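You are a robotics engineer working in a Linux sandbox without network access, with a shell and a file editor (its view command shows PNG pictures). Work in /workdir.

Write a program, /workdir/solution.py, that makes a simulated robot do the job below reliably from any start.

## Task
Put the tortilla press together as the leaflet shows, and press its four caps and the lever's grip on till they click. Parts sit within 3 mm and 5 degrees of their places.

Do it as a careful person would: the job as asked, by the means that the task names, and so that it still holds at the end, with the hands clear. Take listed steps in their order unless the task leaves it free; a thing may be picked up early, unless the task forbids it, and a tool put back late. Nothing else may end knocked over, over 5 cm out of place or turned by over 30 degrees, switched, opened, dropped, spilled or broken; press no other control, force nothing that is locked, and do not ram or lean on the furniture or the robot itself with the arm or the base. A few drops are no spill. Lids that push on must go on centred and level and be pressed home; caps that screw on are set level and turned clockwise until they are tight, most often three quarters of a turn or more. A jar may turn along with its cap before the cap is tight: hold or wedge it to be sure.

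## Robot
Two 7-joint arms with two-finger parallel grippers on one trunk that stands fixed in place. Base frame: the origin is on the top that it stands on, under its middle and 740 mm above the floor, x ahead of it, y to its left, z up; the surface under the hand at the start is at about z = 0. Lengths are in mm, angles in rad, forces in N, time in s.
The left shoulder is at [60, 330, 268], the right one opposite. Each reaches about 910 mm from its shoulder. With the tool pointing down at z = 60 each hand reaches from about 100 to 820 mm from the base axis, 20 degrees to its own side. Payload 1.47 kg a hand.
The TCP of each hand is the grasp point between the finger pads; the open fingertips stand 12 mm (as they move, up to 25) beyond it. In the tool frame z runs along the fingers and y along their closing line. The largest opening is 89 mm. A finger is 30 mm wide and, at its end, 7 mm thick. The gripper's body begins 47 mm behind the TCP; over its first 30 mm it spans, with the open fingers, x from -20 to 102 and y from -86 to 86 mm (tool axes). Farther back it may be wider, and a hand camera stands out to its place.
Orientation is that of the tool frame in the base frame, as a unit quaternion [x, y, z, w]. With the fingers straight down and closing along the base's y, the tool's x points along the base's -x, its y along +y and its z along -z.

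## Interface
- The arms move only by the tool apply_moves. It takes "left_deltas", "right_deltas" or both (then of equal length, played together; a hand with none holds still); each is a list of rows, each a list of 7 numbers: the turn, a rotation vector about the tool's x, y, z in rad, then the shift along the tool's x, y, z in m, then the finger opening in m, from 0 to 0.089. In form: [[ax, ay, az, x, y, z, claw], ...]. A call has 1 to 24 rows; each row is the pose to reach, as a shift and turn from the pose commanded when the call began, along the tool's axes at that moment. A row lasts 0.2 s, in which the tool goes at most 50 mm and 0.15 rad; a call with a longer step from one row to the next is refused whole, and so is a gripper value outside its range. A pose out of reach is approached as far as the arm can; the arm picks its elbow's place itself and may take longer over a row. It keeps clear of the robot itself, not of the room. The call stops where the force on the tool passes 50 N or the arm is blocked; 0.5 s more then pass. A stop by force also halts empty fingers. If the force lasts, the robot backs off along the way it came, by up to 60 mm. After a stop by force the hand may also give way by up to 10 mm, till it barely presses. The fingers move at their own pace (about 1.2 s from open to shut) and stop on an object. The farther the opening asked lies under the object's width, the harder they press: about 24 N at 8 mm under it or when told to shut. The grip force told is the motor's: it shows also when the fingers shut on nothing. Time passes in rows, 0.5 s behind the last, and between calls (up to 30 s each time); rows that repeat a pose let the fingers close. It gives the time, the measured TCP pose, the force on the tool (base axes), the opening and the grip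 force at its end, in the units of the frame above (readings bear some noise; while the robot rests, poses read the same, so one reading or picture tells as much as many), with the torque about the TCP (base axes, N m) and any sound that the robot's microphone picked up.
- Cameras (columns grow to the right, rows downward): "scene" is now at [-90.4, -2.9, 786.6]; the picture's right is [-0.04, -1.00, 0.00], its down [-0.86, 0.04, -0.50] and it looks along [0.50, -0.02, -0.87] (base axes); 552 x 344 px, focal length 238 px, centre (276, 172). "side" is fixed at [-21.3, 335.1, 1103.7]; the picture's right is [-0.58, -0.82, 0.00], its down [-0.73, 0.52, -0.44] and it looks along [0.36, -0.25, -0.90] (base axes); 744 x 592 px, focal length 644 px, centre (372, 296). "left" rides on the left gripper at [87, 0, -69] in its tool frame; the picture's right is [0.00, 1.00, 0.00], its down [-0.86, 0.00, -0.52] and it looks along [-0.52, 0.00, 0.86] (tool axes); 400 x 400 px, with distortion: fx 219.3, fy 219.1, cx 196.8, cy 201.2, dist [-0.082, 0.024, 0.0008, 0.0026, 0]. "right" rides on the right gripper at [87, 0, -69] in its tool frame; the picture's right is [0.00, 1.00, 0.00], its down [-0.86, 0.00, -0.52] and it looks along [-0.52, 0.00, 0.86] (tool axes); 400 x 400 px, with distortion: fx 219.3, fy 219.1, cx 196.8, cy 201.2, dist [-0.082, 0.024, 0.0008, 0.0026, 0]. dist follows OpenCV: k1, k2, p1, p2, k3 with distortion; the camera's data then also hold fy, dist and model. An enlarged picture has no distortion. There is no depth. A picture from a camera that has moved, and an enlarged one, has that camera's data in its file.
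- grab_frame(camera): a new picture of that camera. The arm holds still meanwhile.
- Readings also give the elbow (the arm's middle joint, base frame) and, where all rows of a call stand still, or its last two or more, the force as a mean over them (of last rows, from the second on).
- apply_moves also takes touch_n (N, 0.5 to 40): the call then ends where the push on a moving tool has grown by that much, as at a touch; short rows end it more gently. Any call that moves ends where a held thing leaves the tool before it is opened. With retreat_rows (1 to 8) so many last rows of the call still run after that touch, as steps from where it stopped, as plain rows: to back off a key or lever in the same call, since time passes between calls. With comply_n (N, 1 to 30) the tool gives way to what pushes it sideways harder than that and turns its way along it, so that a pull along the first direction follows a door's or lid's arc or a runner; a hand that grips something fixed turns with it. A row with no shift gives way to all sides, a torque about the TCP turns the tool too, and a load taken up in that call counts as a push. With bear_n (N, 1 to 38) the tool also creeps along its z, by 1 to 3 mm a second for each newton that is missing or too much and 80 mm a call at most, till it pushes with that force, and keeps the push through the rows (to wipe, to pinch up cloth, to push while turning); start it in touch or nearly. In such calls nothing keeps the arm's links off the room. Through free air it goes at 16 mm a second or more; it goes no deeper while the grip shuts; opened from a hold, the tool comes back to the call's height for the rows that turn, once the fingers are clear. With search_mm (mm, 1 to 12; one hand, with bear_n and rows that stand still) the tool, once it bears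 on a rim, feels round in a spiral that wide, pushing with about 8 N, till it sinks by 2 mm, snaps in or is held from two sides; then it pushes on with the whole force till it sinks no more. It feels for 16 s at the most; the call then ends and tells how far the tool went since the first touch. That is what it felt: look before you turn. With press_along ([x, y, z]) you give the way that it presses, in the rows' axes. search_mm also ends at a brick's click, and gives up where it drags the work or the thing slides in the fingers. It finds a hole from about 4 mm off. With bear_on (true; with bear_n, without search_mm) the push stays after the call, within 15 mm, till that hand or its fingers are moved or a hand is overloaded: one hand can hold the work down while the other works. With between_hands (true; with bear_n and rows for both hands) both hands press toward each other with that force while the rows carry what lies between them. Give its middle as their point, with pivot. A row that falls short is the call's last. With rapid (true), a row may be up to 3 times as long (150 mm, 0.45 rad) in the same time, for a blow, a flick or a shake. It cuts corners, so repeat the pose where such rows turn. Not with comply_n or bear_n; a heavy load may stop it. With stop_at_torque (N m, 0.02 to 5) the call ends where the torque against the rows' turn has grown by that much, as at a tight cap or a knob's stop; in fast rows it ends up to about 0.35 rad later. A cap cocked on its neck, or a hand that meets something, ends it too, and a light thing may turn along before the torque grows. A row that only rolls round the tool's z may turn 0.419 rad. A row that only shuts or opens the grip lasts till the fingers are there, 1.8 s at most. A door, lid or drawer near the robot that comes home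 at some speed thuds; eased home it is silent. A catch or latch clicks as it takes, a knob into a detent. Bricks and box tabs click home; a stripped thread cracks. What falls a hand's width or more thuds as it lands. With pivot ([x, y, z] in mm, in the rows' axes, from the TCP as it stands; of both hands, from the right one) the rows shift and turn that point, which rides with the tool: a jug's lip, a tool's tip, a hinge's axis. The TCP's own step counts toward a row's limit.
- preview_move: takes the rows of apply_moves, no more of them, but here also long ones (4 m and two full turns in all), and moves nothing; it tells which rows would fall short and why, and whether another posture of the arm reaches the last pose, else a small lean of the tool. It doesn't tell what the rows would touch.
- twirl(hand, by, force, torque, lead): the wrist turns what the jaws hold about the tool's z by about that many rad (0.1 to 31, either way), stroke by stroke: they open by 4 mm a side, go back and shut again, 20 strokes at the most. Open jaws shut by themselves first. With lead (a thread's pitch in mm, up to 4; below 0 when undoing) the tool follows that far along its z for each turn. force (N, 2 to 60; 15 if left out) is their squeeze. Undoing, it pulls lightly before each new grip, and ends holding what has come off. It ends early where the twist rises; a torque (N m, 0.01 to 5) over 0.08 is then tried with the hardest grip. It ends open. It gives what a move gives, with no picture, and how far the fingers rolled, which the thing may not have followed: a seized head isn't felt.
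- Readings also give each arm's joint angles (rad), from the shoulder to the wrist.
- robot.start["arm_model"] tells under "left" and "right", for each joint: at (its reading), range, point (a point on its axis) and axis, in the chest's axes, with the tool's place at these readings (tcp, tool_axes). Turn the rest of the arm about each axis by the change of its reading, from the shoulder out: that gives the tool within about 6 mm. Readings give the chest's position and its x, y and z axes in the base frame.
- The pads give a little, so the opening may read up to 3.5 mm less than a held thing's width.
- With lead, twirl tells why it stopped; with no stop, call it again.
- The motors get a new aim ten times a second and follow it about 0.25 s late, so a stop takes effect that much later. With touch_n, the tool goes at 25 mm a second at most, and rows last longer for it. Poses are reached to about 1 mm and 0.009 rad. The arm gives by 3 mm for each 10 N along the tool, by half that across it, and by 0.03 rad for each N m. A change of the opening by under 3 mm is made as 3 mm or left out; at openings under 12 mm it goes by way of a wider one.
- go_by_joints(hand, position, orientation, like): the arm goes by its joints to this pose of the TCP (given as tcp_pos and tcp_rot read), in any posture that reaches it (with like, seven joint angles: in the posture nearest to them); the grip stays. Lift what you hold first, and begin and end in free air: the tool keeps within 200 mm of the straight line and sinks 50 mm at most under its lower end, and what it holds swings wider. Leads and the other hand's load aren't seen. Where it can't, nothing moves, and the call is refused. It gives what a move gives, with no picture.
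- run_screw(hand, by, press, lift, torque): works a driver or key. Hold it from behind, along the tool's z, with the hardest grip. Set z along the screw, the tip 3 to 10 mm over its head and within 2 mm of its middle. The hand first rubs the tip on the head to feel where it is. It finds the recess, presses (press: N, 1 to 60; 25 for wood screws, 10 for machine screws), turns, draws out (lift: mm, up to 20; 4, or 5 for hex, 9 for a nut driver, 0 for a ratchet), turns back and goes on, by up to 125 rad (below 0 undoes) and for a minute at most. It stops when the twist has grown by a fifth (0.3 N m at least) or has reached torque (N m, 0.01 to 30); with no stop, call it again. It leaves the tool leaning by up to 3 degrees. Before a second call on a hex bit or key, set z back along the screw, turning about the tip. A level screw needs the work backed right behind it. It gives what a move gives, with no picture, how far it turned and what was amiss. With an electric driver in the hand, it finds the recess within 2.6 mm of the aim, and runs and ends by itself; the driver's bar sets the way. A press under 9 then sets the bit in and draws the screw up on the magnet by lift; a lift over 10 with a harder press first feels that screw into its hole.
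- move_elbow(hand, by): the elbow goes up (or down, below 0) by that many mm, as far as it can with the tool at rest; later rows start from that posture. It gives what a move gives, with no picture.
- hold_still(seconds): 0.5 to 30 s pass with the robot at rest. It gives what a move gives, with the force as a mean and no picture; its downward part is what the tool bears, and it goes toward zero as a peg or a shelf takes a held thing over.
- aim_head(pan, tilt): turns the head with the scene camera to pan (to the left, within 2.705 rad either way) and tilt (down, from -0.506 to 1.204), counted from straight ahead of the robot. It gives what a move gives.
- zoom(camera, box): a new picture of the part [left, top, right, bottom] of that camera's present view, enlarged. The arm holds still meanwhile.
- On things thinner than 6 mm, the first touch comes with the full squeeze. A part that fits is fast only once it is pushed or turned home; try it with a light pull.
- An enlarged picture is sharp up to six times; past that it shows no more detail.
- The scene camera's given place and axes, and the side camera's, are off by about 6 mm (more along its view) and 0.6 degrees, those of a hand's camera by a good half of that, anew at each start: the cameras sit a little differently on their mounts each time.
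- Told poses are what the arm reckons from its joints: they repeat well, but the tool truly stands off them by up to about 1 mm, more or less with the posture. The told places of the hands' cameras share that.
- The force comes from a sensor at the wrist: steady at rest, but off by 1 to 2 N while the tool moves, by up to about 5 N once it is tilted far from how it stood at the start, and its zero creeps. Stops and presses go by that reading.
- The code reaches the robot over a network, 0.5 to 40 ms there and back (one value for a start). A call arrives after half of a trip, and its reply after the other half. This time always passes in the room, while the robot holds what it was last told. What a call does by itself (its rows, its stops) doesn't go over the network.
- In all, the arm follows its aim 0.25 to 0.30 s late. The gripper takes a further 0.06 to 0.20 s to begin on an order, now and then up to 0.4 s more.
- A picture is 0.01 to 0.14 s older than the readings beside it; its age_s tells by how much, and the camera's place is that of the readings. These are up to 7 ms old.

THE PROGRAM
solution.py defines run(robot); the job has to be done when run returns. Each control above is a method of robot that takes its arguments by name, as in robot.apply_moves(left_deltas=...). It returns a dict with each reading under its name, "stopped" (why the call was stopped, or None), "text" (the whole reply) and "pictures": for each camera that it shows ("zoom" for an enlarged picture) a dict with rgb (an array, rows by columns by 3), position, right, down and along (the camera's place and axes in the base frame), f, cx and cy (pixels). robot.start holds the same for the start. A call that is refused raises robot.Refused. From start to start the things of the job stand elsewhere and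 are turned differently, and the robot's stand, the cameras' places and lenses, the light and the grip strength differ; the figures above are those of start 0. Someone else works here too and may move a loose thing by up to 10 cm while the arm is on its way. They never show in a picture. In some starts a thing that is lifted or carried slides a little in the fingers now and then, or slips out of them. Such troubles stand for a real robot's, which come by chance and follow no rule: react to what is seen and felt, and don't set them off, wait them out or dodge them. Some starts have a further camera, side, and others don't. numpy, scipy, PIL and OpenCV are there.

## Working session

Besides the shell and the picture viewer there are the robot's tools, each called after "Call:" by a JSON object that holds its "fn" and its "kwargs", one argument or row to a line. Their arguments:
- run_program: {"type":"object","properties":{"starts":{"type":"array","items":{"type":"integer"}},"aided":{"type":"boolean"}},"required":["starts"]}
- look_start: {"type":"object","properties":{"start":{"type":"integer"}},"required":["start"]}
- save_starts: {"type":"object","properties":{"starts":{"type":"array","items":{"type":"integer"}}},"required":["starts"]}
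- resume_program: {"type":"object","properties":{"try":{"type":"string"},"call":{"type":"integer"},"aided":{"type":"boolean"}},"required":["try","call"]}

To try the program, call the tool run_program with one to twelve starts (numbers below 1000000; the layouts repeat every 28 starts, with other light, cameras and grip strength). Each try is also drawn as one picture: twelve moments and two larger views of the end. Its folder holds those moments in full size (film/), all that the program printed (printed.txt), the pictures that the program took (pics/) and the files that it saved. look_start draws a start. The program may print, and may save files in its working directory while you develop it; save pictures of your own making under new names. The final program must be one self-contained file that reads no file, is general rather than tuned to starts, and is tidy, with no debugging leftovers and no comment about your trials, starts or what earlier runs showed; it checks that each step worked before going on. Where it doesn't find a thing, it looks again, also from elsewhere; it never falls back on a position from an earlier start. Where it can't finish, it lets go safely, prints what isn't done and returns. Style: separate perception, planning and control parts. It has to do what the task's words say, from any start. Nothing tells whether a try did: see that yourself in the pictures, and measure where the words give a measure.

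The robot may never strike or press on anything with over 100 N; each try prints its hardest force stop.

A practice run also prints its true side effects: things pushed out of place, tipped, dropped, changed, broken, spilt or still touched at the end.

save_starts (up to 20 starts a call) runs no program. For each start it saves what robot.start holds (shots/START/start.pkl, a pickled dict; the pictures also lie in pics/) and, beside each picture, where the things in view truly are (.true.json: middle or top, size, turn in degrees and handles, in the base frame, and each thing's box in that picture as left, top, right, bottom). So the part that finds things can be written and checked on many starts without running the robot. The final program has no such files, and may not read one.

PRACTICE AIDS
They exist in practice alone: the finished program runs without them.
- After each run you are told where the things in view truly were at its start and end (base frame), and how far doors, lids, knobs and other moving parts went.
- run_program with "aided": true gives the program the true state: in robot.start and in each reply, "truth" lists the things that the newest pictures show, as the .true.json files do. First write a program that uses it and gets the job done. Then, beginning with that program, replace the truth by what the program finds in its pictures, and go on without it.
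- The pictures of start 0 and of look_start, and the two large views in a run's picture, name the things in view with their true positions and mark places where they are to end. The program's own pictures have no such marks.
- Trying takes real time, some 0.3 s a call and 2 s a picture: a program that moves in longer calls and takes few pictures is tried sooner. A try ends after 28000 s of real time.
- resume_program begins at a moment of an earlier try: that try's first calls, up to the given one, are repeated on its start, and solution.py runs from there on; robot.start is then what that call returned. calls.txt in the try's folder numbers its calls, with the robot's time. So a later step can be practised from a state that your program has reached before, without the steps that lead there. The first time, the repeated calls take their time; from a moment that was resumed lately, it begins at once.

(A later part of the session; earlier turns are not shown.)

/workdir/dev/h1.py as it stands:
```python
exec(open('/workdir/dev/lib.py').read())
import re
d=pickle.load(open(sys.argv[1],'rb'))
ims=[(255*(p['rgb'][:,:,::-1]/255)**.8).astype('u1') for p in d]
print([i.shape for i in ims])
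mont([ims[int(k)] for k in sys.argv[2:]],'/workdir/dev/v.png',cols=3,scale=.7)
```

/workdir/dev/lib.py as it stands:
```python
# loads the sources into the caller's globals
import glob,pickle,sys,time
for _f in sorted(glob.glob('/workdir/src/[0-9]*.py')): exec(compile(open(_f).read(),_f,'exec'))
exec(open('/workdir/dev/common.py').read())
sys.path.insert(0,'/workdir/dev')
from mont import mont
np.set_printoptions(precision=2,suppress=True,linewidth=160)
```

Call:
{"fn": "run_program", "kwargs": {
  "starts": [68,70,73,75,78,65],
  "aided": true
}}

```text
start 68: the program ran to its end; ended at 3598 s after 2526 calls; force stops 0; side effects: none; picture: runs/022_start68/film.png
truly, at the start (base frame, mm): press base middle [372.0, 80.0, 61.0], turned -90.0 degrees; thickness pin middle [204.0, -220.0, 8.0], turned -40.0 degrees; press leaf middle [383.0, 318.0, 31.0], turned 0.0 degrees; wear block middle [323.0, -241.0, 11.0], turned -166.0 degrees; press lever middle [369.0, -120.0, 36.0], turned 0.0 degrees; post cap middle [147.0, -134.0, 7.0], turned -25.0 degrees; post cap middle [202.0, 165.0, 19.0], turned 167.0 degrees; post cap middle [154.0, -13.0, 7.0], turned 81.0 degrees; post cap middle [171.0, 230.0, 7.0], turned 118.0 degrees; lever grip middle [403.0, -248.0, 16.0], turned -4.0 degrees; leaflet middle [632.0, 311.0, 133.0], turned -90.0 degrees; press board middle [352.0, 92.0, 14.0], turned -90.0 degrees
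truly, at the end (base frame, mm): press base middle [375.0, 100.0, 61.0], turned -89.0 degrees; thickness pin middle [376.0, 17.0, 43.0], turned -123.0 degrees; press leaf middle [378.0, 111.0, 65.0], turned -89.0 degrees; wear block middle [378.0, 102.0, 74.0], turned -89.0 degrees; press lever middle [376.0, 110.0, 101.0], turned -89.0 degrees; post cap middle [406.0, -7.0, 108.0], turned 91.0 degrees; post cap middle [413.0, 206.0, 76.0], turned 78.0 degrees; post cap middle [346.0, -8.0, 108.0], turned -106.0 degrees; post cap middle [333.0, 205.0, 76.0], turned -92.0 degrees; lever grip middle [374.0, 222.0, 117.0], turned -75.0 degrees
t214 c121 v23 SETBACK the fingers did not get hold of the pin
t354 c194 v34 SETBACK the fingers did not get hold of the pin
t416 c238 v41 SETBACK the fingers did not get hold of the pin
t528 c314 v52 SETBACK the pin has moved
t1292 c865 v125 SETBACK the right arm did not get through (out of reach)
t1297 c867 v125 SETBACK the right arm was stopped on its way (stopped (right hand): the held thing left the tool; the commanded pose i
t1592 c1075 v182 SETBACK the cap is not to be seen where it seemed to be
t1830 c1243 v228 SETBACK the cap is not to be seen where it seemed to be
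t2037 c1393 v269 SETBACK the cap is not to be seen where it seemed to be
t2900 c2019 v380 SETBACK the grip is not to be seen
t2928 c2046 v386 SETBACK there is no way to take the grip
t3079 c2152 v414 SETBACK the grip is not to be seen
The press is put together.

start 70: the program ran to its end; ended at 1079 s after 737 calls; force stops 1, the hardest at 50 N; side effects: none; picture: runs/022_start70/film.png
truly, at the start (base frame, mm): press base middle [423.0, 47.0, 61.0], turned 169.0 degrees; thickness pin middle [298.0, -227.0, 14.0], turned -78.0 degrees; press leaf middle [383.0, 318.0, 31.0], turned 0.0 degrees; wear block middle [475.0, -270.0, 11.0], turned -69.0 degrees; press lever middle [369.0, -120.0, 36.0], turned 0.0 degrees; post cap middle [206.0, 99.0, 19.0], turned 103.0 degrees; post cap middle [218.0, 278.0, 19.0], turned 109.0 degrees; post cap middle [137.0, -215.0, 7.0], turned -46.0 degrees; post cap middle [181.0, -145.0, 14.0], turned 169.0 degrees; lever grip middle [378.0, -248.0, 16.0], turned 179.0 degrees; leaflet middle [622.0, 382.0, 133.0], turned -90.0 degrees; press board middle [352.0, 92.0, 14.0], turned -90.0 degrees
truly, at the end (base frame, mm): press base middle [424.0, 46.0, 61.0], turned 169.0 degrees; thickness pin middle [342.0, 63.0, 43.0], turned 112.0 degrees; press leaf middle [435.0, 44.0, 65.0], turned 168.0 degrees; wear block middle [425.0, 45.0, 74.0], turned -12.0 degrees; press lever middle [434.0, 43.0, 101.0], turned 168.0 degrees; post cap middle [519.0, -14.0, 76.0], turned -88.0 degrees; post cap middle [535.0, 65.0, 76.0], turned -82.0 degrees; post cap middle [324.0, 97.0, 108.0], turned -105.0 degrees; post cap middle [312.0, 38.0, 108.0], turned 113.0 degrees; lever grip middle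 [544.0, 20.0, 117.0], turned 98.0 degrees
t321 c220 v37 SETBACK the cap has moved
t482 c335 v55 SETBACK the lever is not to be seen where it seemed to be
The press is put together.

start 73: the program ran to its end; ended at 1035 s after 732 calls; force stops 0; side effects: none; picture: runs/022_start73/film.png
truly, at the start (base frame, mm): press base middle [321.0, 89.0, 61.0], turned -90.0 degrees; thickness pin middle [96.0, -39.0, 14.0], turned -129.0 degrees; press leaf middle [332.0, 327.0, 31.0], turned 0.0 degrees; wear block middle [451.0, 70.0, 23.0], turned -82.0 degrees; press lever middle [318.0, -111.0, 36.0], turned 0.0 degrees; post cap middle [97.0, 55.0, 7.0], turned -37.0 degrees; post cap middle [178.0, 327.0, 19.0], turned 137.0 degrees; post cap middle [128.0, -180.0, 13.0], turned 52.0 degrees; post cap middle [166.0, 51.0, 19.0], turned -32.0 degrees; lever grip middle [293.0, -250.0, 18.0], turned 27.0 degrees; press board middle [301.0, 101.0, 14.0], turned -90.0 degrees; leaflet middle [572.0, 382.0, 133.0], turned -90.0 degrees
truly, at the end (base frame, mm): press base middle [321.0, 89.0, 61.0], turned -90.0 degrees; thickness pin middle [321.0, 6.0, 43.0], turned -11.0 degrees; press leaf middle [332.0, 327.0, 31.0], turned 0.0 degrees; wear block middle [451.0, 70.0, 23.0], turned -82.0 degrees; press lever middle [318.0, -111.0, 36.0], turned 0.0 degrees; post cap middle [97.0, 55.0, 7.0], turned -37.0 degrees; post cap middle [178.0, 327.0, 19.0], turned 137.0 degrees; post cap middle [128.0, -180.0, 13.0], turned 52.0 degrees; post cap middle [166.0, 51.0, 19.0], turned -32.0 degrees; lever grip middle [293.0, -250.0, 18.0], turned 27.0 degrees
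t369 c223 v36 SETBACK the leaf is not to be seen where it seemed to be
t408 c251 v42 SETBACK the leaf is not to be seen where it seemed to be
t442 c279 v48 SETBACK the leaf is not to be seen where it seemed to be
t479 c307 v54 SETBACK the leaf is not to be seen where it seemed to be
t514 c335 v60 SETBACK the leaf is not to be seen where it seemed to be
t551 c363 v66 SETBACK the leaf is not to be seen where it seemed to be
t580 c385 v70 SETBACK the leaf is not to be seen where it seemed to be
t616 c413 v76 SETBACK the leaf is not to be seen where it seemed to be
t644 c435 v80 SETBACK the leaf is not to be seen where it seemed to be
t683 c463 v86 SETBACK the leaf is not to be seen where it seemed to be
t718 c491 v92 SETBACK the leaf is not to be seen where it seemed to be
t756 c519 v98 SETBACK the leaf is not to be seen where it seemed to be
t792 c547 v104 SETBACK the leaf is not to be seen where it seemed to be
t829 c575 v110 SETBACK the leaf is not to be seen where it seemed to be
t865 c603 v116 SETBACK the leaf is not to be seen where it seemed to be
t894 c625 v120 SETBACK the leaf is not to be seen where it seemed to be
t922 c647 v124 SETBACK the leaf is not to be seen where it seemed to be
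t958 c675 v130 SETBACK the leaf is not to be seen where it seemed to be
t995 c703 v136 SETBACK the leaf is not to be seen where it seemed to be
t1031 c731 v142 SETBACK the leaf is not to be seen where it seemed to be
Not done: leaf (the leaf is not to be seen where it seemed to be); Not done: cap 1 on the short posts (not begun); Not done: cap 2 on the short posts (not begun); Not done: wear block (not begun); Not done: lever (not begun); Not done: cap 1 on the tall posts (not begun); Not done: cap 2 on the tall posts (not begun); Not done: grip (not begun)

start 75: the program ran to its end; ended at 2427 s after 1855 calls; force stops 0; side effects: none; picture: runs/022_start75/film.png
truly, at the start (base frame, mm): press base middle [372.0, -21.0, 61.0], turned -90.0 degrees; thickness pin middle [214.0, -352.0, 14.0], turned 25.0 degrees; press leaf middle [383.0, 218.0, 31.0], turned 0.0 degrees; wear block middle [410.0, -372.0, 11.0], turned 62.0 degrees; press lever middle [369.0, -220.0, 36.0], turned 0.0 degrees; post cap middle [157.0, -35.0, 7.0], turned 100.0 degrees; post cap middle [174.0, -100.0, 7.0], turned 155.0 degrees; post cap middle [150.0, 155.0, 7.0], turned 167.0 degrees; post cap middle [141.0, 102.0, 7.0], turned -162.0 degrees; lever grip middle [490.0, -341.0, 16.0], turned -176.0 degrees; press board middle [352.0, -8.0, 14.0], turned -90.0 degrees; leaflet middle [622.0, 282.0, 133.0], turned -90.0 degrees
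truly, at the end (base frame, mm): press base middle [373.0, -20.0, 61.0], turned -90.0 degrees; thickness pin middle [373.0, -103.0, 43.0], turned -130.0 degrees; press leaf middle [373.0, -8.0, 65.0], turned -90.0 degrees; wear block middle [373.0, -16.0, 74.0], turned -90.0 degrees; press lever middle [373.0, -10.0, 101.0], turned -90.0 degrees; post cap middle [333.0, 85.0, 76.0], turned 107.0 degrees; post cap middle [174.0, -100.0, 7.0], turned 155.0 degrees; post cap middle [373.0, -268.0, 19.0], turned 30.0 degrees; post cap middle [413.0, 86.0, 76.0], turned -134.0 degrees; lever grip middle [490.0, -341.0, 16.0], turned -176.0 degrees
t736 c539 v80 SETBACK the right arm did not get through (stopped in row 5 (right hand): the held thing left the tool; the commanded 
t1076 c793 v119 SETBACK the right arm was stopped on its way (stopped (right hand): the held thing left the tool; the commanded pose i
t1220 c906 v136 SETBACK the right arm was stopped on its way (stopped (right hand): the held thing left the tool; the commanded pose i
t1273 c949 v143 SETBACK the right arm did not get through (stopped in row 1 (right hand): the held thing left the tool; the commanded 
t1326 c992 v150 SETBACK the right arm did not get through (stopped in row 4 (right hand): the held thing left the tool; the commanded 
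t1439 c1084 v164 SETBACK the right arm did not get through (stopped in row 6 (right hand): the force on the tool changed by as much as 
t1481 c1116 v168 SETBACK the cap has slipped out
t1534 c1158 v175 SETBACK the right arm did not get through (stopped in row 4 (right hand): the held thing left the tool; the commanded 
t2215 c1689 v252 SETBACK the right arm did not get through (stopped in row 5 (right hand): the held thing left the tool; the commanded 
Not done: cap 1 on the tall posts (the right arm did not get through (stopped in row 5 (right hand): the held thing left the tool; the commanded pose is now the measured one)); Not done: cap 2 on the tall posts (not begun); Not done: grip (not begun)

start 78: the program ran to its end; ended at 831 s after 568 calls; force stops 0; side effects: none; picture: runs/022_start78/film.png
truly, at the start (base frame, mm): press base middle [382.0, 26.0, 59.0], turned -2.0 degrees; thickness pin middle [113.0, -140.0, 14.0], turned -89.0 degrees; press leaf middle [333.0, 318.0, 31.0], turned 0.0 degrees; wear block middle [287.0, -243.0, 11.0], turned 175.0 degrees; press lever middle [319.0, -120.0, 36.0], turned 0.0 degrees; post cap middle [123.0, -31.0, 7.0], turned -140.0 degrees; post cap middle [198.0, 289.0, 19.0], turned -66.0 degrees; post cap middle [112.0, -94.0, 7.0], turned 170.0 degrees; post cap middle [111.0, 108.0, 7.0], turned -64.0 degrees; lever grip middle [375.0, -229.0, 18.0], turned 2.0 degrees; press board middle [302.0, 92.0, 14.0], turned -90.0 degrees; leaflet middle [572.0, 382.0, 133.0], turned -90.0 degrees
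truly, at the end (base frame, mm): press base middle [383.0, 26.0, 59.0], turned -2.0 degrees; thickness pin middle [466.0, 23.0, 39.0], turned 179.0 degrees; press leaf middle [373.0, 28.0, 63.0], turned -2.0 degrees; wear block middle [383.0, 28.0, 72.0], turned -3.0 degrees; press lever middle [374.0, 26.0, 99.0], turned -2.0 degrees; post cap middle [277.0, -10.0, 76.0], turned 38.0 degrees; post cap middle [493.0, 52.0, 105.0], turned -129.0 degrees; post cap middle [490.0, -8.0, 105.0], turned 17.0 degrees; post cap middle [280.0, 70.0, 76.0], turned 166.0 degrees; lever grip middle [263.0, 31.0, 117.0], turned -60.0 degrees
The press is put together.

start 65: the program ran to its end; ended at 2881 s after 2011 calls; force stops 0; side effects: none; picture: runs/022_start65/film.png
truly, at the start (base frame, mm): press base middle [365.0, -54.0, 61.0], turned -90.0 degrees; thickness pin middle [257.0, -348.0, 14.0], turned -36.0 degrees; press leaf middle [377.0, 185.0, 31.0], turned 0.0 degrees; wear block middle [444.0, -361.0, 19.0], turned -104.0 degrees; press lever middle [361.0, -253.0, 36.0], turned 0.0 degrees; post cap middle [210.0, -15.0, 19.0], turned 143.0 degrees; post cap middle [139.0, -4.0, 7.0], turned -17.0 degrees; post cap middle [133.0, -62.0, 7.0], turned 13.0 degrees; post cap middle [239.0, -79.0, 19.0], turned -14.0 degrees; lever grip middle [544.0, -119.0, 15.0], turned -92.0 degrees; press board middle [345.0, -41.0, 14.0], turned -90.0 degrees; leaflet middle [629.0, 237.0, 133.0], turned -92.0 degrees
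truly, at the end (base frame, mm): press base middle [364.0, -36.0, 61.0], turned -92.0 degrees; thickness pin middle [361.0, -119.0, 43.0], turned 9.0 degrees; press leaf middle [366.0, -25.0, 65.0], turned -92.0 degrees; wear block middle [365.0, -34.0, 74.0], turned 88.0 degrees; press lever middle [363.0, -26.0, 101.0], turned -91.0 degrees; post cap middle [408.0, 67.0, 76.0], turned 170.0 degrees; post cap middle [330.0, -143.0, 108.0], turned 66.0 degrees; post cap middle [390.0, -145.0, 108.0], turned 103.0 degrees; post cap middle [328.0, 70.0, 76.0], turned 13.0 degrees; lever grip middle [365.0, 86.0, 117.0], turned -61.0 degrees
truly, parts that move: brown carton back top flap turns from 90 (shut) to 0 (open) degrees: 0 at the start, 0 to 0 on the way, 0 at the end; brown carton back wall turns from 90 (shut) to 0 (open) degrees: 178 at the start, 178 to 178 on the way, 178 at the end; brown carton back bottom flap turns from 90 (shut) to 0 (open) degrees: 0 at the start, 0 to 0 on the way, 0 at the end
t820 c579 v85 SETBACK the right arm did not get through (out of reach)
t824 c581 v85 SETBACK the right arm was stopped on its way (stopped (right hand): the held thing left the tool; the commanded pose i
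t860 c610 v91 SETBACK the base is not where it seemed to be
t924 c657 v103 SETBACK the cap is not to be seen where it seemed to be
t1303 c922 v153 SETBACK the grip is not to be seen
t1523 c1071 v195 SETBACK the grip is not to be seen
t1564 c1104 v203 SETBACK there is no way to take the grip
t1621 c1132 v209 SETBACK there is no way to take the grip
t1807 c1257 v243 SETBACK the grip is not to be seen
t2016 c1399 v283 SETBACK the grip is not to be seen
t2054 c1434 v291 SETBACK there is no way to take the grip
t2105 c1470 v299 SETBACK there is no way to take the grip
t2276 c1590 v331 SETBACK the grip is not to be seen
t2385 c1675 v353 SETBACK the grip is not to be seen where it seemed to be
t2536 c1768 v378 SETBACK the grip is not to be seen
t2574 c1803 v386 SETBACK there is no way to take the grip
t2610 c1825 v390 SETBACK there is no way to take the grip
t2818 c1956 v426 SETBACK the grip is not to be seen
t2851 c1991 v434 SETBACK there is no way to take the grip
Not done: grip (there is no way to take the grip)
```

```bash
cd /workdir
cat > dev/lg.sh <<'EOF'
#!/bin/bash
# lg.sh RUN T0 T1 [width]
awk -v a=$2 -v b=$3 '{t=substr($1,2)+0} /^t[0-9]/ && t>=a && t<=b' /workdir/runs/$1/log.txt | grep -vE " (bear|furniture|head|anchor) " | sed -E 's/ +/ /g; s/\[ /[/g; s/ yaw [-0-9.]+ tilt 0\.[0-9]@[-0-9]+/ up/; s/stopped//g' | cut -c1-${4:-150}
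EOF
chmod +x dev/lg.sh; dev/lg.sh 022_start68 70 640 | grep -v "spot" | grep -v "follow base"
```

```text
t71 c56 v12 base [base c[369.3 81.6 56.9] up sh 0.66 sc 1300]
t71 c56 v12 large [leaf c[386.7 319.3 27.6] up sh 0.49 sc 233]
t71 c56 v12 large [lever c[378.7 -122.8 18. ] yaw 0.1 tilt 2.1@180 sh 0.43 sc 61]
t93 c62 v14 examine [grip c[402.6 -247.7 15.5] yaw -4.8 tilt 90.9@-95 sh 0.84 sc 156]
t102 c68 v16 examine ends [grip c[402.9 -247.6 15.5] yaw -4.8 tilt 90.8@-95 sh 0.83 sc 311]
t112 c77 v18 examine [pin c[204.7 -220.7 8.1] yaw -39.6 tilt 89.8@-130 sh 0.81 sc 130]
t112 c77 v18 slow plan 54.11
t112 c77 v18 plan pin c[204.7 -220.7 8.1] yaw -39.6 tilt 89.8@-130 cost 6.9 left pick [197. -229.8 32.1] lean 15 place [223.1 -127.2 43.9] lean 15 ope
t152 c85 v19 before pick [pin c[203.9 -221. 8.1] yaw -129.8 tilt 89.8@-130 sh 0.81 sc 63] [-0.8 -0.3 0. ]
t158 c88 v19 picked 15.60 [-0.3 -0.4 0.1][0. -0. -0.1]
t174 c96 v20 hold [pin c[210.8 -127. 50.3] yaw 10.4 tilt 89.3@0 sh 0.90 sc 70] [-0.1 0. -0.4][0. -0.6 0. ]
t178 c99 v20 lowered True 5.45 [-2.3 -0.6 3.7]
t182 c102 v20 STEP thickness pin
t194 c110 v22 examine [pin c[210.4 -129.5 19.7] yaw -124.6 tilt 90.2@-0 sh 0.90 sc 148]
t194 c110 v22 plan pin c[210.4 -129.5 19.7] yaw -124.6 tilt 90.2@-0 cost 10.7 left pick [231.9 -129.6 38.9] lean 60 place [231.9 -26.6 46.9] lean 30 o
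t209 c118 v23 before pick [pin c[210.6 -129.6 19.7] yaw 179.8 tilt 90.2@-0 sh 0.90 sc 73] [0.2 -0.1 -0. ]
t214 c121 v23 picked 31.60 [1.9 -1.1 5.9][0.2 -0.2 0.2]
t214 c121 v23 SETBACK the fingers did not get hold of the pin
t214 c121 v23 STEP thickness pin
t224 c132 v23 large [leaf c[386.6 319.1 27.9] up sh 0.49 sc 238]
t224 c132 v23 large [lever c[391.3 -133.5 -6.1] yaw -3.6 tilt 6.3@179 sh 0.40 sc 5]
t241 c138 v25 examine [grip c[402.8 -247.6 15.4] yaw -5.2 tilt 91.0@-95 sh 0.81 sc 146]
t250 c144 v27 examine ends [grip c[403.2 -247.6 15.4] yaw -4.8 tilt 90.6@-95 sh 0.81 sc 298]
t257 c150 v29 examine [pin c[211.1 -129.7 20.2] yaw 179.9 tilt 90.2@-0 sh 0.91 sc 150]
t257 c150 v29 slow plan 59.14
t257 c150 v29 plan pin c[211.1 -129.7 20.2] yaw 179.9 tilt 90.2@-0 cost 3.6 left pick [223.1 -129.8 39.2] lean 0 place [490.3 -237. 27. ] lean 0 open 
t298 c157 v30 before pick [pin c[210.4 -129.7 20.2] yaw 179.8 tilt 90.1@-0 sh 0.89 sc 81] [-0.6 0. -0. ]
t304 c160 v30 picked 15.60 [0. -0.2 -0.1][0.2 -0. 0.1]
t314 c168 v31 hold [pin c[490.2 -248.8 38.5] yaw 60.0 tilt 89.9@90 sh 0.81 sc 47] [-0.2 -0. -0.1][0. -0.1 -0. ]
t318 c170 v31 lowered True 0.33 [-0.3 -0.3 0.4]
t320 c172 v31 STEP thickness pin
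t334 c183 v33 examine [pin c[490.3 -248.8 7.5] yaw 70.7 tilt 89.6@90 sh 0.85 sc 149]
t334 c183 v33 plan pin c[490.3 -248.8 7.5] yaw 70.7 tilt 89.6@90 cost 12.0 right pick [490.5 -227.5 26.9] lean 60 place [490.3 -268.3 34.9] lean 30 op
t350 c191 v34 before pick [pin c[490.4 -248.7 7.5] yaw 89.6 tilt 89.6@90 sh 0.92 sc 75] [0.1 0.1 0. ]
t354 c194 v34 picked 32.00 [-0.7 7.9 12.8][-0. 0.2 0.2]
t354 c194 v34 SETBACK the fingers did not get hold of the pin
t354 c194 v34 STEP thickness pin
t360 c205 v34 large [leaf c[386.5 319. 28.1] up sh 0.49 sc 236]
t360 c205 v34 large [lever c[399.5 -136. -21.7] yaw -3.8 tilt 8.2@178 sh 0.44 sc 103]
t378 c212 v36 examine [grip c[402.8 -247.8 15.4] yaw -5.1 tilt 90.9@-95 sh 0.81 sc 145]
t387 c218 v38 examine ends [grip c[403. -247.8 15.5] yaw -4.9 tilt 90.6@-95 sh 0.82 sc 301]
t396 c227 v40 examine [pin c[490.1 -249. 7.6] yaw -0.4 tilt 89.6@90 sh 0.83 sc 144]
t396 c227 v40 plan pin c[490.1 -249. 7.6] yaw -0.4 tilt 89.6@90 cost 12.2 left pick [490.3 -227.7 27. ] lean 60 place [490.3 -229.7 34.9] lean 30 open
t412 c235 v41 before pick [pin c[490.4 -248.7 7.6] yaw 89.6 tilt 89.6@90 sh 0.92 sc 76] [0.3 0.3 0. ]
t416 c238 v41 picked 31.60 [0.4 7. 12.8][0. 0.1 0. ]
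t416 c238 v41 SETBACK the fingers did not get hold of the pin
t416 c238 v41 STEP thickness pin
t426 c249 v41 large [leaf c[386.5 319. 28. ] up sh 0.49 sc 238]
t426 c249 v41 large [lever c[369.7 -121.8 33.3] up sh 0.34 sc -120]
t441 c255 v43 examine [grip c[402.8 -247.6 15.5] yaw -5.0 tilt 90.5@-95 sh 0.83 sc 153]
t450 c261 v45 examine ends [grip c[403.2 -247.7 15.7] yaw -4.9 tilt 90.4@-95 sh 0.82 sc 305]
t460 c270 v47 examine [pin c[490.2 -248.9 7.4] yaw -0.4 tilt 89.7@90 sh 0.84 sc 148]
t460 c270 v47 slow plan 11.01
t460 c270 v47 plan pin c[490.2 -248.9 7.4] yaw -0.4 tilt 89.7@90 cost 0.6 right pick [490.2 -243. 26.4] lean 0 place [489.8 -323. 27. ] lean 0 open 32
t481 c278 v48 before pick [pin c[490.3 -248.6 7.4] yaw 89.6 tilt 89.7@90 sh 0.91 sc 84] [0.1 0.4 0. ]
t486 c281 v48 picked 15.60 [-0.1 -0. -0.2][0.2 -0.1 -0.1]
t495 c289 v49 hold [pin c[489.4 -328.7 38.8] yaw 90.1 tilt 89.3@90 sh 0.71 sc 36] [-0. 0.3 -0.7][-0. -0.8 0.1]
t499 c291 v49 lowered True -0.02 [-0.3 0.2 0.7]
t502 c293 v49 STEP thickness pin
t513 c306 v51 examine [pin c[489.7 -329.4 7.3] yaw 103.1 tilt 89.7@90 sh 0.86 sc 153]
t513 c306 v51 plan pin c[489.7 -329.4 7.3] yaw 103.1 tilt 89.7@90 cost 12.5 left pick [489.8 -308.1 26.7] lean 60 place [471. -249. 34.9] lean 30 open
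t528 c314 v52 before pick [pin c[489.5 -329.3 7.3] yaw 89.8 tilt 89.7@90 sh 0.08 sc -47] [-0.2 0.1 -0. ]
t528 c314 v52 SETBACK the pin has moved
t528 c314 v52 STEP thickness pin
t537 c325 v52 large [leaf c[386.5 319.1 28. ] up sh 0.49 sc 241]
t537 c325 v52 large [lever c[376.8 -123.1 20.8] yaw -8.6 tilt 1.7@171 sh 0.41 sc 17]
t554 c331 v54 examine [grip c[402.7 -247.7 15.4] yaw -5.0 tilt 90.6@-95 sh 0.83 sc 153]
t562 c337 v56 examine ends [grip c[403. -247.6 15.5] yaw -4.8 tilt 90.3@-95 sh 0.81 sc 298]
t570 c343 v58 examine [pin c[559.2 -300.9 8.2] yaw 54.6 tilt 89.3@146 sh 0.81 sc 137]
t570 c343 v58 plan pin c[559.2 -300.9 8.2] yaw 54.6 tilt 89.3@146 cost 13.1 left pick [541.7 -289. 27.8] lean 59 place [490.3 -229.7 34.9] lean 30 ope
t586 c350 v59 before pick [pin c[558.1 -300.9 8.2] yaw 145.9 tilt 89.3@146 sh 0.88 sc 69] [-1. -0. -0.]
t591 c353 v59 picked 15.90 [0.1 -0.4 0.3][-0. 0.1 -0.1]
t605 c361 v60 hold [pin c[490. -249.2 43.4] up sh 0.89 sc 46] [-0.1 -0.1 0.3][0.2 0.5 -0.1]
t609 c363 v60 lowered True 0.51 [0.1 -1.1 2.1]
t612 c365 v60 STEP thickness pin
t625 c376 v62 examine [pin c[490.3 -249.1 13.3] up sh 0.95 sc 154]
t625 c376 v62 plan pin c[490.3 -249.1 13.3] up cost 3.1 right pick [490.3 -249.1 44.8] lean 0 place [371.6 -3.2 81.5] lean 0 open 32 True
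t636 c384 v63 before pick [pin c[490.6 -248.5 13.3] up sh 0.94 sc 73] [0.3 0.6 0. ]
```

```bash
cd /workdir && dev/lg.sh 022_start68 640 2100 | grep -vE "spot|before pick|STEP|examine ends|examine .grip|large .leaf" | cut -c1-140
```

```text
t642 c387 v63 picked 15.90 [-0.1 -0.1 -0.4][0. 0. 0.]
t653 c395 v64 hold [pin c[371.7 -3.2 69.9] up sh 0.80 sc 35] [0. 0.1 -0.2][0.1 0.1 -0. ]
t656 c397 v64 lowered True 11.05 [-0.6 -0.3 0.1]
t658 c398 v64 lowered True 4.55 [-0.9 -0.7 0.4]
t666 c403 v64 touch True -1.19
t682 c416 v66 examine [pin c[372.6 -4. 42.9] up sh 0.89 sc 124]
t682 c416 v66 check [base c[373. 79.2 62.9] up sh 0.91 sc 208] 0.76 0.05 0.06 True [0.8 0.1 0.1]
t694 c424 v68 examine [leaf c[384. 317.1 30.7] up sh 0.60 sc 721]
t694 c424 v68 plan leaf c[384. 317.1 30.7] up cost -0.0 left pick [379.9 317. 54. ] lean 0 place [372.2 94.8 88.5] lean 0 open 48 True
t707 c434 v69 picked 32.00 [0.3 -0.4 0.2][0.1 0. -0.1]
t715 c442 v70 hold [leaf c[371.9 91.1 101.5] up sh 0.63 sc 287] [-0. -0. -0.5][-0.5 0. -0. ]
t721 c444 v70 lowered True 0.14 [-0.2 -0.2 -2.7]
t730 c453 v72 examine [leaf c[372.6 89.8 65. ] up sh 0.60 sc 678]
t730 c453 v72 check [base c[372.2 78.4 62.7] up sh 0.57 sc 474] 0.39 -0.02 0.30 True [-0.1 0.4 -0. ]
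t745 c460 v74 examine [cap c[202.2 164.7 19.2] up sh 0.97 sc 190]
t745 c460 v74 plan cap c[202.2 164.7 19.2] up cost -0.2 right pick [202.3 164.7 38.5] lean 0 place [412.7 184.6 96.1] lean 0 open 47 True
t766 c471 v75 picked 30.40 [-0.5 -0.2 0.6][-0.1 0.1 0. ]
t773 c479 v76 hold [cap c[412.6 184.4 99.4] up sh 0.93 sc 52] [0.3 0.2 -0.3][0.1 -0.8 0. ]
t777 c481 v76 lowered True 0.94 [-0.3 -0.1 0.5]
t785 c486 v76 touch True -0.32
t796 c496 v76 ! apply_moves None {'heard': 'snap'}
t806 c504 v78 examine [cap c[412.8 184.7 76.7] up sh 0.97 sc 187]
t806 c504 v78 check [base c[372. 79.4 63.1] up sh 0.85 sc 277] 0.11 -0.35 0.11 True [-0.1 0. -0.3]
t817 c515 v80 examine [cap c[171.4 229.4 7.3] up sh 0.94 sc 179]
t817 c515 v80 plan cap c[171.4 229.4 7.3] up cost 3.6 right pick [177.6 229.4 29.3] lean 15 place [327.4 188.1 98.9] lean 15 open 47 True
t831 c526 v81 picked 30.80 [-0. 0.1 -0. ][-0.2 -0. 0.1]
t841 c534 v82 hold [cap c[332.5 185.1 99.2] up sh 0.89 sc 52] [0.2 0.2 0.2][0.1 0.6 -0. ]
t845 c536 v82 lowered True 0.75 [-0.5 -0.1 0.4]
t854 c543 v82 touch True -0.23
t866 c553 v82 ! apply_moves None {'heard': 'snap'}
t875 c561 v84 examine [cap c[333. 185.4 76.5] up sh 0.97 sc 187]
t875 c561 v84 check [base c[372. 79.3 62.7] up sh 0.81 sc 213] 0.27 -0.19 0.19 True [-0.3 -0. -0.2]
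t883 c567 v86 examine [block c[323.1 -241.6 10.6] up sh 0.87 sc 341]
t898 c579 v90 plan block c[323.1 -241.6 10.6] up cost 1.3 right pick [323. -241.3 38.4] lean 1 place [372.5 81.9 101.3] lean 0 open 38 True
t913 c590 v91 picked 22.00 [-0.1 0.3 0.3][-0.1 0.1 0.1]
t921 c598 v92 hold [block c[372.6 81.7 99.5] up sh 0.88 sc 82] [-0.3 0.3 -0.3][0.3 -0.4 0.6]
t924 c600 v92 lowered True 8.39 [-0.3 -0.1 -0.4]
t926 c601 v92 lowered True 0.59 [-0.5 -0.4 0.6]
t938 c610 v94 examine [block c[372.5 83.4 73.8] up sh 0.73 sc 192]
t938 c610 v94 check [leaf c[373.1 91.7 65.1] up sh 0.73 sc 617] 0.80 0.47 0.78 True [-0.5 -0.6 0.5]
t948 c616 v96 examine [lever c[368.5 -120.3 36.2] up sh 0.65 sc 593]
t948 c616 v96 plan lever c[368.5 -120.3 36.2] up cost 0.3 right pick [373.3 -121. 47.5] lean 0 place [372.1 84.8 112.8] lean 0 open 38 True
t962 c626 v97 picked 22.00 [0.4 0.2 -0.1][-0.2 0.3 -0. ]
t969 c634 v98 hold [lever c[372.8 90. 139.4] up sh 0.65 sc 137] [0.2 0.6 -1.3][-0. 0.7 0.2]
t974 c636 v98 lowered True 1.22 [-0.2 -0.1 -2.1]
t988 c645 v100 examine [lever c[373.2 90.8 101.6] up sh 0.69 sc 599]
t988 c645 v100 check [base c[372.5 79.6 63. ] up sh 0.57 sc 606] 0.99 -0.01 0.13 True [-0.8 0.6 -0. ]
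t998 c654 v102 examine [cap c[154.4 -13.4 6.9] up sh 0.98 sc 191]
t998 c654 v102 plan cap c[154.4 -13.4 6.9] up cost 0.4 right pick [154.5 -13.4 26.3] lean 0 place [401.5 -28.4 127.9] lean 0 open 47 True
t1014 c665 v103 picked 30.80 [-0. 0.1 0.1][-0.1 0.1 0.1]
t1022 c671 v104 hold [cap c[401.6 -28.2 131.3] up sh 0.90 sc 52] [0.2 0.2 -0.6][0.1 -0.4 0. ]
t1026 c673 v104 lowered True 1.33 [0. 0.4 0.1]
t1034 c678 v104 touch True -0.02
t1040 c683 v104 ! apply_moves None {'heard': 'snap'}
t1051 c691 v106 examine [cap c[402.4 -27.7 108.5] up sh 0.94 sc 179]
t1051 c691 v106 check [base c[372.9 80. 63. ] up sh 0.86 sc 159] 0.04 -0.13 0.13 True [-0. 0. -0.1]
t1062 c702 v108 examine [cap c[147.7 -134.4 7.4] up sh 0.99 sc 196]
t1062 c702 v108 plan cap c[147.7 -134.4 7.4] up cost 3.5 left pick [150. -140. 29.5] lean 15 place [335.4 -28. 130.7] lean 15 open 47 True
t1080 c714 v109 picked 30.80 [0.6 -0.5 0.1][0.1 -0. 0.2]
t1088 c722 v110 hold [cap c[341.9 -27.8 130.9] up sh 0.88 sc 52] [-0.1 -0. -0. ][-0. 0.2 0. ]
t1092 c724 v110 lowered True 6.31 [-0.5 -0.3 -0.4]
t1094 c725 v110 lowered True 1.31 [-1.2 0. 1. ]
t1103 c732 v110 touch True 0.26
t1112 c740 v110 ! apply_moves None {'heard': 'snap'}
t1123 c748 v112 examine [cap c[342.2 -28.6 109.2] up sh 0.93 sc 175]
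t1123 c748 v112 check [base c[372.5 78.8 63.2] up sh 0.84 sc 242] 0.25 0.15 0.26 True [-0. -0.2 0.2]
t1143 c761 v116 plan grip c[403.2 -247.6 15.4] yaw -4.7 tilt 90.1@-95 cost 10.8 right pick [402.2 -259.3 32.4] lean 30 place [422.3 -260.5 2
t1158 c772 v117 picked 31.60 [0.2 0.1 -0.1][0. -0.2 0.2]
t1173 c780 v118 hold [grip c[411.4 -248.9 47.9] yaw -45.3 tilt 1.7@-58 sh 0.84 sc 57] [-0.5 0.4 -0.6][-0.1 1.6 -0.2]
t1177 c782 v118 lowered True -0.75 [0.1 0.4 0. ]
t1191 c794 v120 plan grip c[410.1 -248.4 17.7] up cost -0.5 right pick [410.1 -248.4 36.3] lean 0 place [373.4 202.5 136.1] lean 0 open 48 T
t1209 c805 v121 picked 31.60 [0. -0.5 0.5][-0. 0.2 0.1]
t1216 c811 v122 hold [grip c[373.9 201.6 148.7] yaw 179.6 tilt 1.6@-6 sh 0.82 sc 38] [-0.2 0.2 -0.1][-0.1 -1.5 -0. ]
t1223 c814 v122 lowered True -0.98 [-0.3 0.2 0.6]
t1237 c824 v122 touch True -0.09
t1255 c837 v122 touch True -0.02
t1263 c844 v122 ! apply_moves None {'heard': 'snap'}
t1279 c855 v124 check [lever c[374.9 90.6 101.6] up sh 0.76 sc 101] 0.47 -2.65 0.93 True [0.5 0. -2.7]
t1279 c855 v124 plan grip c[376. 202.2 115. ] up cost -0.5 right pick [375.9 202.5 133.6] lean 1 place [373.4 202.5 136.1] lean 0 open 48 Tr
t1290 c863 v125 picked 31.60 [0. -0.2 0.1][0.2 -0.2 -0.2]
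t1292 c865 v125 SETBACK the right arm did not get through (out of reach)
t1297 c867 v125 ! go_by_joints  (right hand): the held thing left the tool; the commanded pose is now the measured one {'heard': 'pop, pop, 
t1297 c867 v125 SETBACK the right arm was  on its way ( (right hand): the held thing left the tool; the commanded pose i
t1303 c877 v125 follow base [base c[373.5 85.9 62.8] up sh 0.36 sc -135] [1.5 6.6 -0. ]
t1330 c896 v131 calibrate [base c[373.4 98.7 62.8] up sh 0.39 sc -102] [-0.1 -0.1 0.1][-0. 0. -0.] [np.float64(0.36), np.float64(0.31), np.f
t1573 c1063 v178 examine [lever c[372.4 109.2 100.5] up sh 0.59 sc 381]
t1573 c1063 v178 check [base c[373.8 99.2 62.6] up sh 0.49 sc 292] 1.36 -0.70 0.77 True [0.4 -1.3 -0.7]
t1581 c1069 v180 examine [cap c[404.2 -16.7 123.6] yaw 2.4 tilt 106.9@-87 sh 0.38 sc -7]
t1592 c1075 v182 SETBACK the cap is not to be seen where it seemed to be
t1597 c1084 v182 follow base [base c[373.4 99.4 62.9] up sh 0.63 sc 906] [0.1 0.7 0.1]
t1820 c1237 v226 examine [cap c[349.8 -8. 100.6] yaw -3.2 tilt 65.7@86 sh 0.40 sc 1]
t1830 c1243 v228 SETBACK the cap is not to be seen where it seemed to be
t1836 c1252 v228 follow base [base c[373.4 99.4 63. ] up sh 0.65 sc 999] [-0. 0.7 0.2]
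t2027 c1387 v267 examine [cap c[400.5 -8.4 102.7] yaw 2.9 tilt 92.9@-86 sh 0.43 sc 9]
t2037 c1393 v269 SETBACK the cap is not to be seen where it seemed to be
t2042 c1402 v269 follow base [base c[373.4 99.4 62.9] up sh 0.63 sc 920] [0. 0.7 0.2]
```

```bash
cd /workdir
dev/lg.sh 022_start70 280 345 | grep -vE "spot|STEP" ; dev/lg.sh 022_start70 455 560 | grep -vE "spot|STEP"; grep -n -E "stopped|force" runs/022_start70/log.txt | cut -c1-200; echo; dev/lg.sh 022_start73 60 90 | grep large;  dev/lg.sh 022_start73 350 410 | grep -vE "spot|STEP"; ls runs/022_start73 | grep -E "v3[56]_"
```

```text
t287 c198 v32 ! apply_moves None {'heard': 'snap'}
t297 c206 v34 examine [cap c[519.1 -12.9 77.2] up sh 0.98 sc 189]
t297 c206 v34 check [base c[423.5 47.2 63.1] up sh 0.77 sc 160] 0.19 0.15 0.09 True [-0.2 -0. 0.2]
t312 c213 v36 examine [cap c[218.3 278.4 20.2] up sh 0.96 sc 183]
t312 c213 v36 plan cap c[218.3 278.4 20.2] up cost 2.9 right pick [222.7 274. 42.2] lean 15 place [529.4 69.1 99.2] lean 15 open 47 True
t321 c220 v37 before pick [cap c[219.1 278.4 20.2] up sh 0.13 sc -46] [0.8 0. -0. ]
t321 c220 v37 SETBACK the cap has moved
t327 c230 v37 follow base [base c[423.3 46.7 62.9] up sh 0.60 sc 682] [0.5 0. -0.3]
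t327 c230 v37 large [lever c[398.9 -128.7 -14.9] yaw 1.4 tilt 7.3@-179 sh 0.45 sc 118]
t340 c237 v39 examine [grip c[378.5 -247.1 16. ] yaw -1.0 tilt 90.1@-91 sh 0.68 sc 100]
t459 c320 v51 lowered True 0.43 [-0.2 -0.2 0.4]
t470 c329 v53 examine [block c[426.3 46.7 73. ] yaw 168.5 tilt 2.6@-92 sh 0.86 sc 279]
t470 c329 v53 check [leaf c[434.9 44.1 65.6] up sh 0.68 sc 582] 0.83 -0.73 2.55 True [0. -0.8 -0.7]
t482 c335 v55 examine [lever c[367.6 -160.1 6. ] up sh 0.00 sc 0]
t482 c335 v55 SETBACK the lever is not to be seen where it seemed to be
t488 c344 v55 follow base [base c[423.5 46.9 62.9] up sh 0.61 sc 683] [0.8 0.2 -0.3]
t488 c344 v55 large [lever c[377.7 -122.3 23.2] yaw 0.1 tilt 1.5@180 sh 0.35 sc -131]
t498 c350 v57 examine [grip c[378.8 -247.3 16.2] yaw -1.0 tilt 90.0@-91 sh 0.66 sc 92]
t508 c356 v59 examine ends [grip c[378.8 -247.5 16.2] yaw -0.9 tilt 89.5@-91 sh 0.70 sc 212]
t519 c362 v61 examine [lever c[369.7 -119.8 36.9] up sh 0.61 sc 491]
t519 c362 v61 plan lever c[369.7 -119.8 36.9] up cost 1.1 right pick [374.7 -119.8 48.2] lean 0 place [428.1 45.6 113.1] lean 0 open 38 True
t528 c369 v62 before pick [lever c[369.4 -120.2 37. ] up sh 0.58 sc 146] [-0.3 -0.3 0.1]
t534 c372 v62 picked 22.10 [-0.4 -0. 0.5][-0. -0.1 -0.2]
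t544 c380 v63 hold [lever c[432.4 44.9 138.3] up sh 0.66 sc 148] [-0.2 -0.2 -1. ][0. 0.5 0.1]
t549 c382 v63 lowered True 1.41 [-0.3 0.1 -1.2]
28:t146 c100 v20   ! apply_moves stopped in row 1 (right hand): the force on the tool passed its limit at 50 N (the readings are from after the {}

t75 c56 v12 large [leaf c[476.2 538. 26.2] up sh 0.17 sc -349]
t75 c56 v12 large [lever c[317.8 -110. 38.1] up sh 0.41 sc 27]
t356 c215 v34 examine [pin c[321.6 5. 42.2] up sh 0.90 sc 127]
t356 c215 v34 check [base c[321.2 88.2 62.5] up sh 0.86 sc 207] 0.82 -0.38 0.07 True [0.7 0.4 -0.4]
t369 c223 v36 examine [leaf c[487.4 557.8 10.8] yaw -89.9 tilt 1.1@-103 sh 0.14 sc -930]
t369 c223 v36 SETBACK the leaf is not to be seen where it seemed to be
t375 c232 v36 follow base [base c[321.5 88.1 62.6] up sh 0.58 sc 972] [0. -0. 0.]
t375 c232 v36 large [leaf c[476. 537.7 26.5] up sh 0.17 sc -348]
t375 c232 v36 large [lever c[317.3 -109.8 39.3] up sh 0.41 sc 31]
t389 c238 v38 examine [grip c[292.8 -250.2 17.6] up sh 0.75 sc 119]
t408 c251 v42 examine [leaf c[473.2 515.8 50.5] yaw 90.1 tilt 3.2@-2 sh 0.15 sc -826]
t408 c251 v42 SETBACK the leaf is not to be seen where it seemed to be
fit034_v36_examine.jpg
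fit035_v36_follow_base.jpg
fit036_v36_large.jpg
fit037_v36_large.jpg
fit038_v36_spot.jpg
fit039_v36_spot.jpg
fit040_v36_spot.jpg
fit041_v36_spot.jpg
fit042_v36_spot.jpg
```

```bash
cd /workdir && dev/lg.sh 022_start70 135 175 | grep -vE "spot|STEP"; sed -n 98,101p runs/022_start70/replies.txt | cut -c1-700; python dev/h1.py runs/022_start73/h002.pkl 0 6 3
```

```text
t140 c96 v20 hold [pin c[341.8 63.7 70.7] up sh 0.92 sc 45] [0.1 -0.1 -0.4][-0.2 -0.2 -0. ]
t144 c98 v20 lowered True 4.31 [-0.3 -0.1 -0.1]
t145 c99 v20 lowered True 4.21 [-0.5 -0.7 0.6]
t146 c100 v20 ! apply_moves  in row 1 (right hand): the force on the tool passed its limit at 50 N (the readings are from after the {}
t154 c105 v20 touch True -1.03
t169 c118 v22 examine [pin c[341.2 63.2 42.8] up sh 0.94 sc 133]
t169 c118 v22 check [base c[422.6 46.3 63.1] up sh 0.82 sc 239] 0.83 -0.14 0.26 True [0.7 -0.5 -0.1]
98 apply_moves t: 143.6 | left_tcp_pos: [299.8, 329.9, 519.7] | left_tcp_rot: [0.707, 0.707, 0.002, 0.0] | left_force: [0.2, -0.3, 0.0] | left_ft_torque: [0.04, 0.03, 0.0] | left_grip_width: 88.8 | left_grasp_force: 0.1 | left_joint angles: [0.0, -0.555, 0.002, 1.665, -0.003, 2.026, 1.571] | left_elbow: [-49.9, 330.0, 545.0] | right_tcp_pos: [341.6, 62.9, 78.3] | right_tcp_rot: [0.775, 0.631, -0.001, -0.001] | right_force: [-0.3, -0.1, -0.1] | right_ft_torque: [-0.01, 0.04, 0.02] | right_grip_width: 15.5 | right_grasp_force: 20.3 | right_joint angles: [0.929, 0.265, 0.019, 2.175, -0.005, 0.703, -0.415] | right_elbow: [135.2, -226.9, 537.1] | right joints allow a turn about the tool's z of: [
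99 apply_moves t: 145.1 | left_tcp_pos: [299.8, 329.9, 519.7] | left_tcp_rot: [0.707, 0.707, 0.002, 0.0] | left_force: [0.2, -0.3, 0.0] | left_ft_torque: [0.04, 0.03, -0.01] | left_grip_width: 88.8 | left_grasp_force: 0.1 | left_joint angles: [0.0, -0.555, 0.002, 1.665, -0.003, 2.026, 1.571] | left_elbow: [-49.9, 330.0, 545.0] | right_tcp_pos: [341.6, 63.1, 78.2] | right_tcp_rot: [0.775, 0.631, -0.001, -0.001] | right_force: [-0.5, -0.7, 0.6] | right_ft_torque: [0.0, 0.06, 0.0] | right_grip_width: 15.5 | right_grasp_force: 20.9 | right_joint angles: [0.927, 0.265, 0.021, 2.175, -0.005, 0.702, -0.414] | right_elbow: [135.8, -227.2, 537.0] | right joints allow a turn about the tool's z of: [3.
100 apply_moves t: 146.0 | left_tcp_pos: [299.8, 329.9, 519.7] | left_tcp_rot: [0.707, 0.707, 0.002, 0.0] | left_force: [0.1, -0.3, 0.0] | left_mean force: [0.26, -0.22, 0.01] | left_ft_torque: [0.05, 0.01, -0.01] | left_grip_width: 88.8 | left_grasp_force: 0.1 | left_joint angles: [0.0, -0.555, 0.002, 1.665, -0.003, 2.026, 1.571] | left_elbow: [-49.9, 330.0, 545.0] | right_tcp_pos: [341.2, 63.8, 79.4] | right_tcp_rot: [0.776, 0.631, 0.0, 0.001] | right_force: [0.6, -0.2, 1.3] | right_mean force: [-0.66, -0.54, 2.26] | right_ft_torque: [-0.06, 0.01, 0.03] | right_grip_width: 27.7 | right_grasp_force: 1.1 | right_joint angles: [0.93, 0.264, 0.021, 2.175, -0.01, 0.702, -0.407] | right_elbow: [
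101 apply_moves t: 147.6 | left_tcp_pos: [299.8, 329.9, 519.7] | left_tcp_rot: [0.707, 0.707, 0.002, 0.0] | left_force: [0.1, -0.3, 0.1] | left_ft_torque: [0.05, 0.01, -0.01] | left_grip_width: 88.8 | left_grasp_force: 0.1 | left_joint angles: [0.0, -0.555, 0.002, 1.665, -0.003, 2.026, 1.571] | left_elbow: [-49.9, 330.0, 545.0] | right_tcp_pos: [341.3, 63.4, 119.2] | right_tcp_rot: [0.776, 0.631, 0.001, 0.0] | right_force: [0.2, 0.0, 0.0] | right_ft_torque: [0.01, 0.05, 0.0] | right_grip_width: 28.4 | right_grasp_force: 0.1 | right_joint angles: [0.925, 0.185, 0.028, 2.147, -0.009, 0.806, -0.407] | right_elbow: [122.0, -245.0, 546.1] | right joints allow a turn about the tool's z of: [3.491,
[(344, 552, 3), (344, 552, 3), (344, 552, 3), (344, 552, 3), (344, 552, 3), (344, 552, 3), (344, 552, 3)]
```

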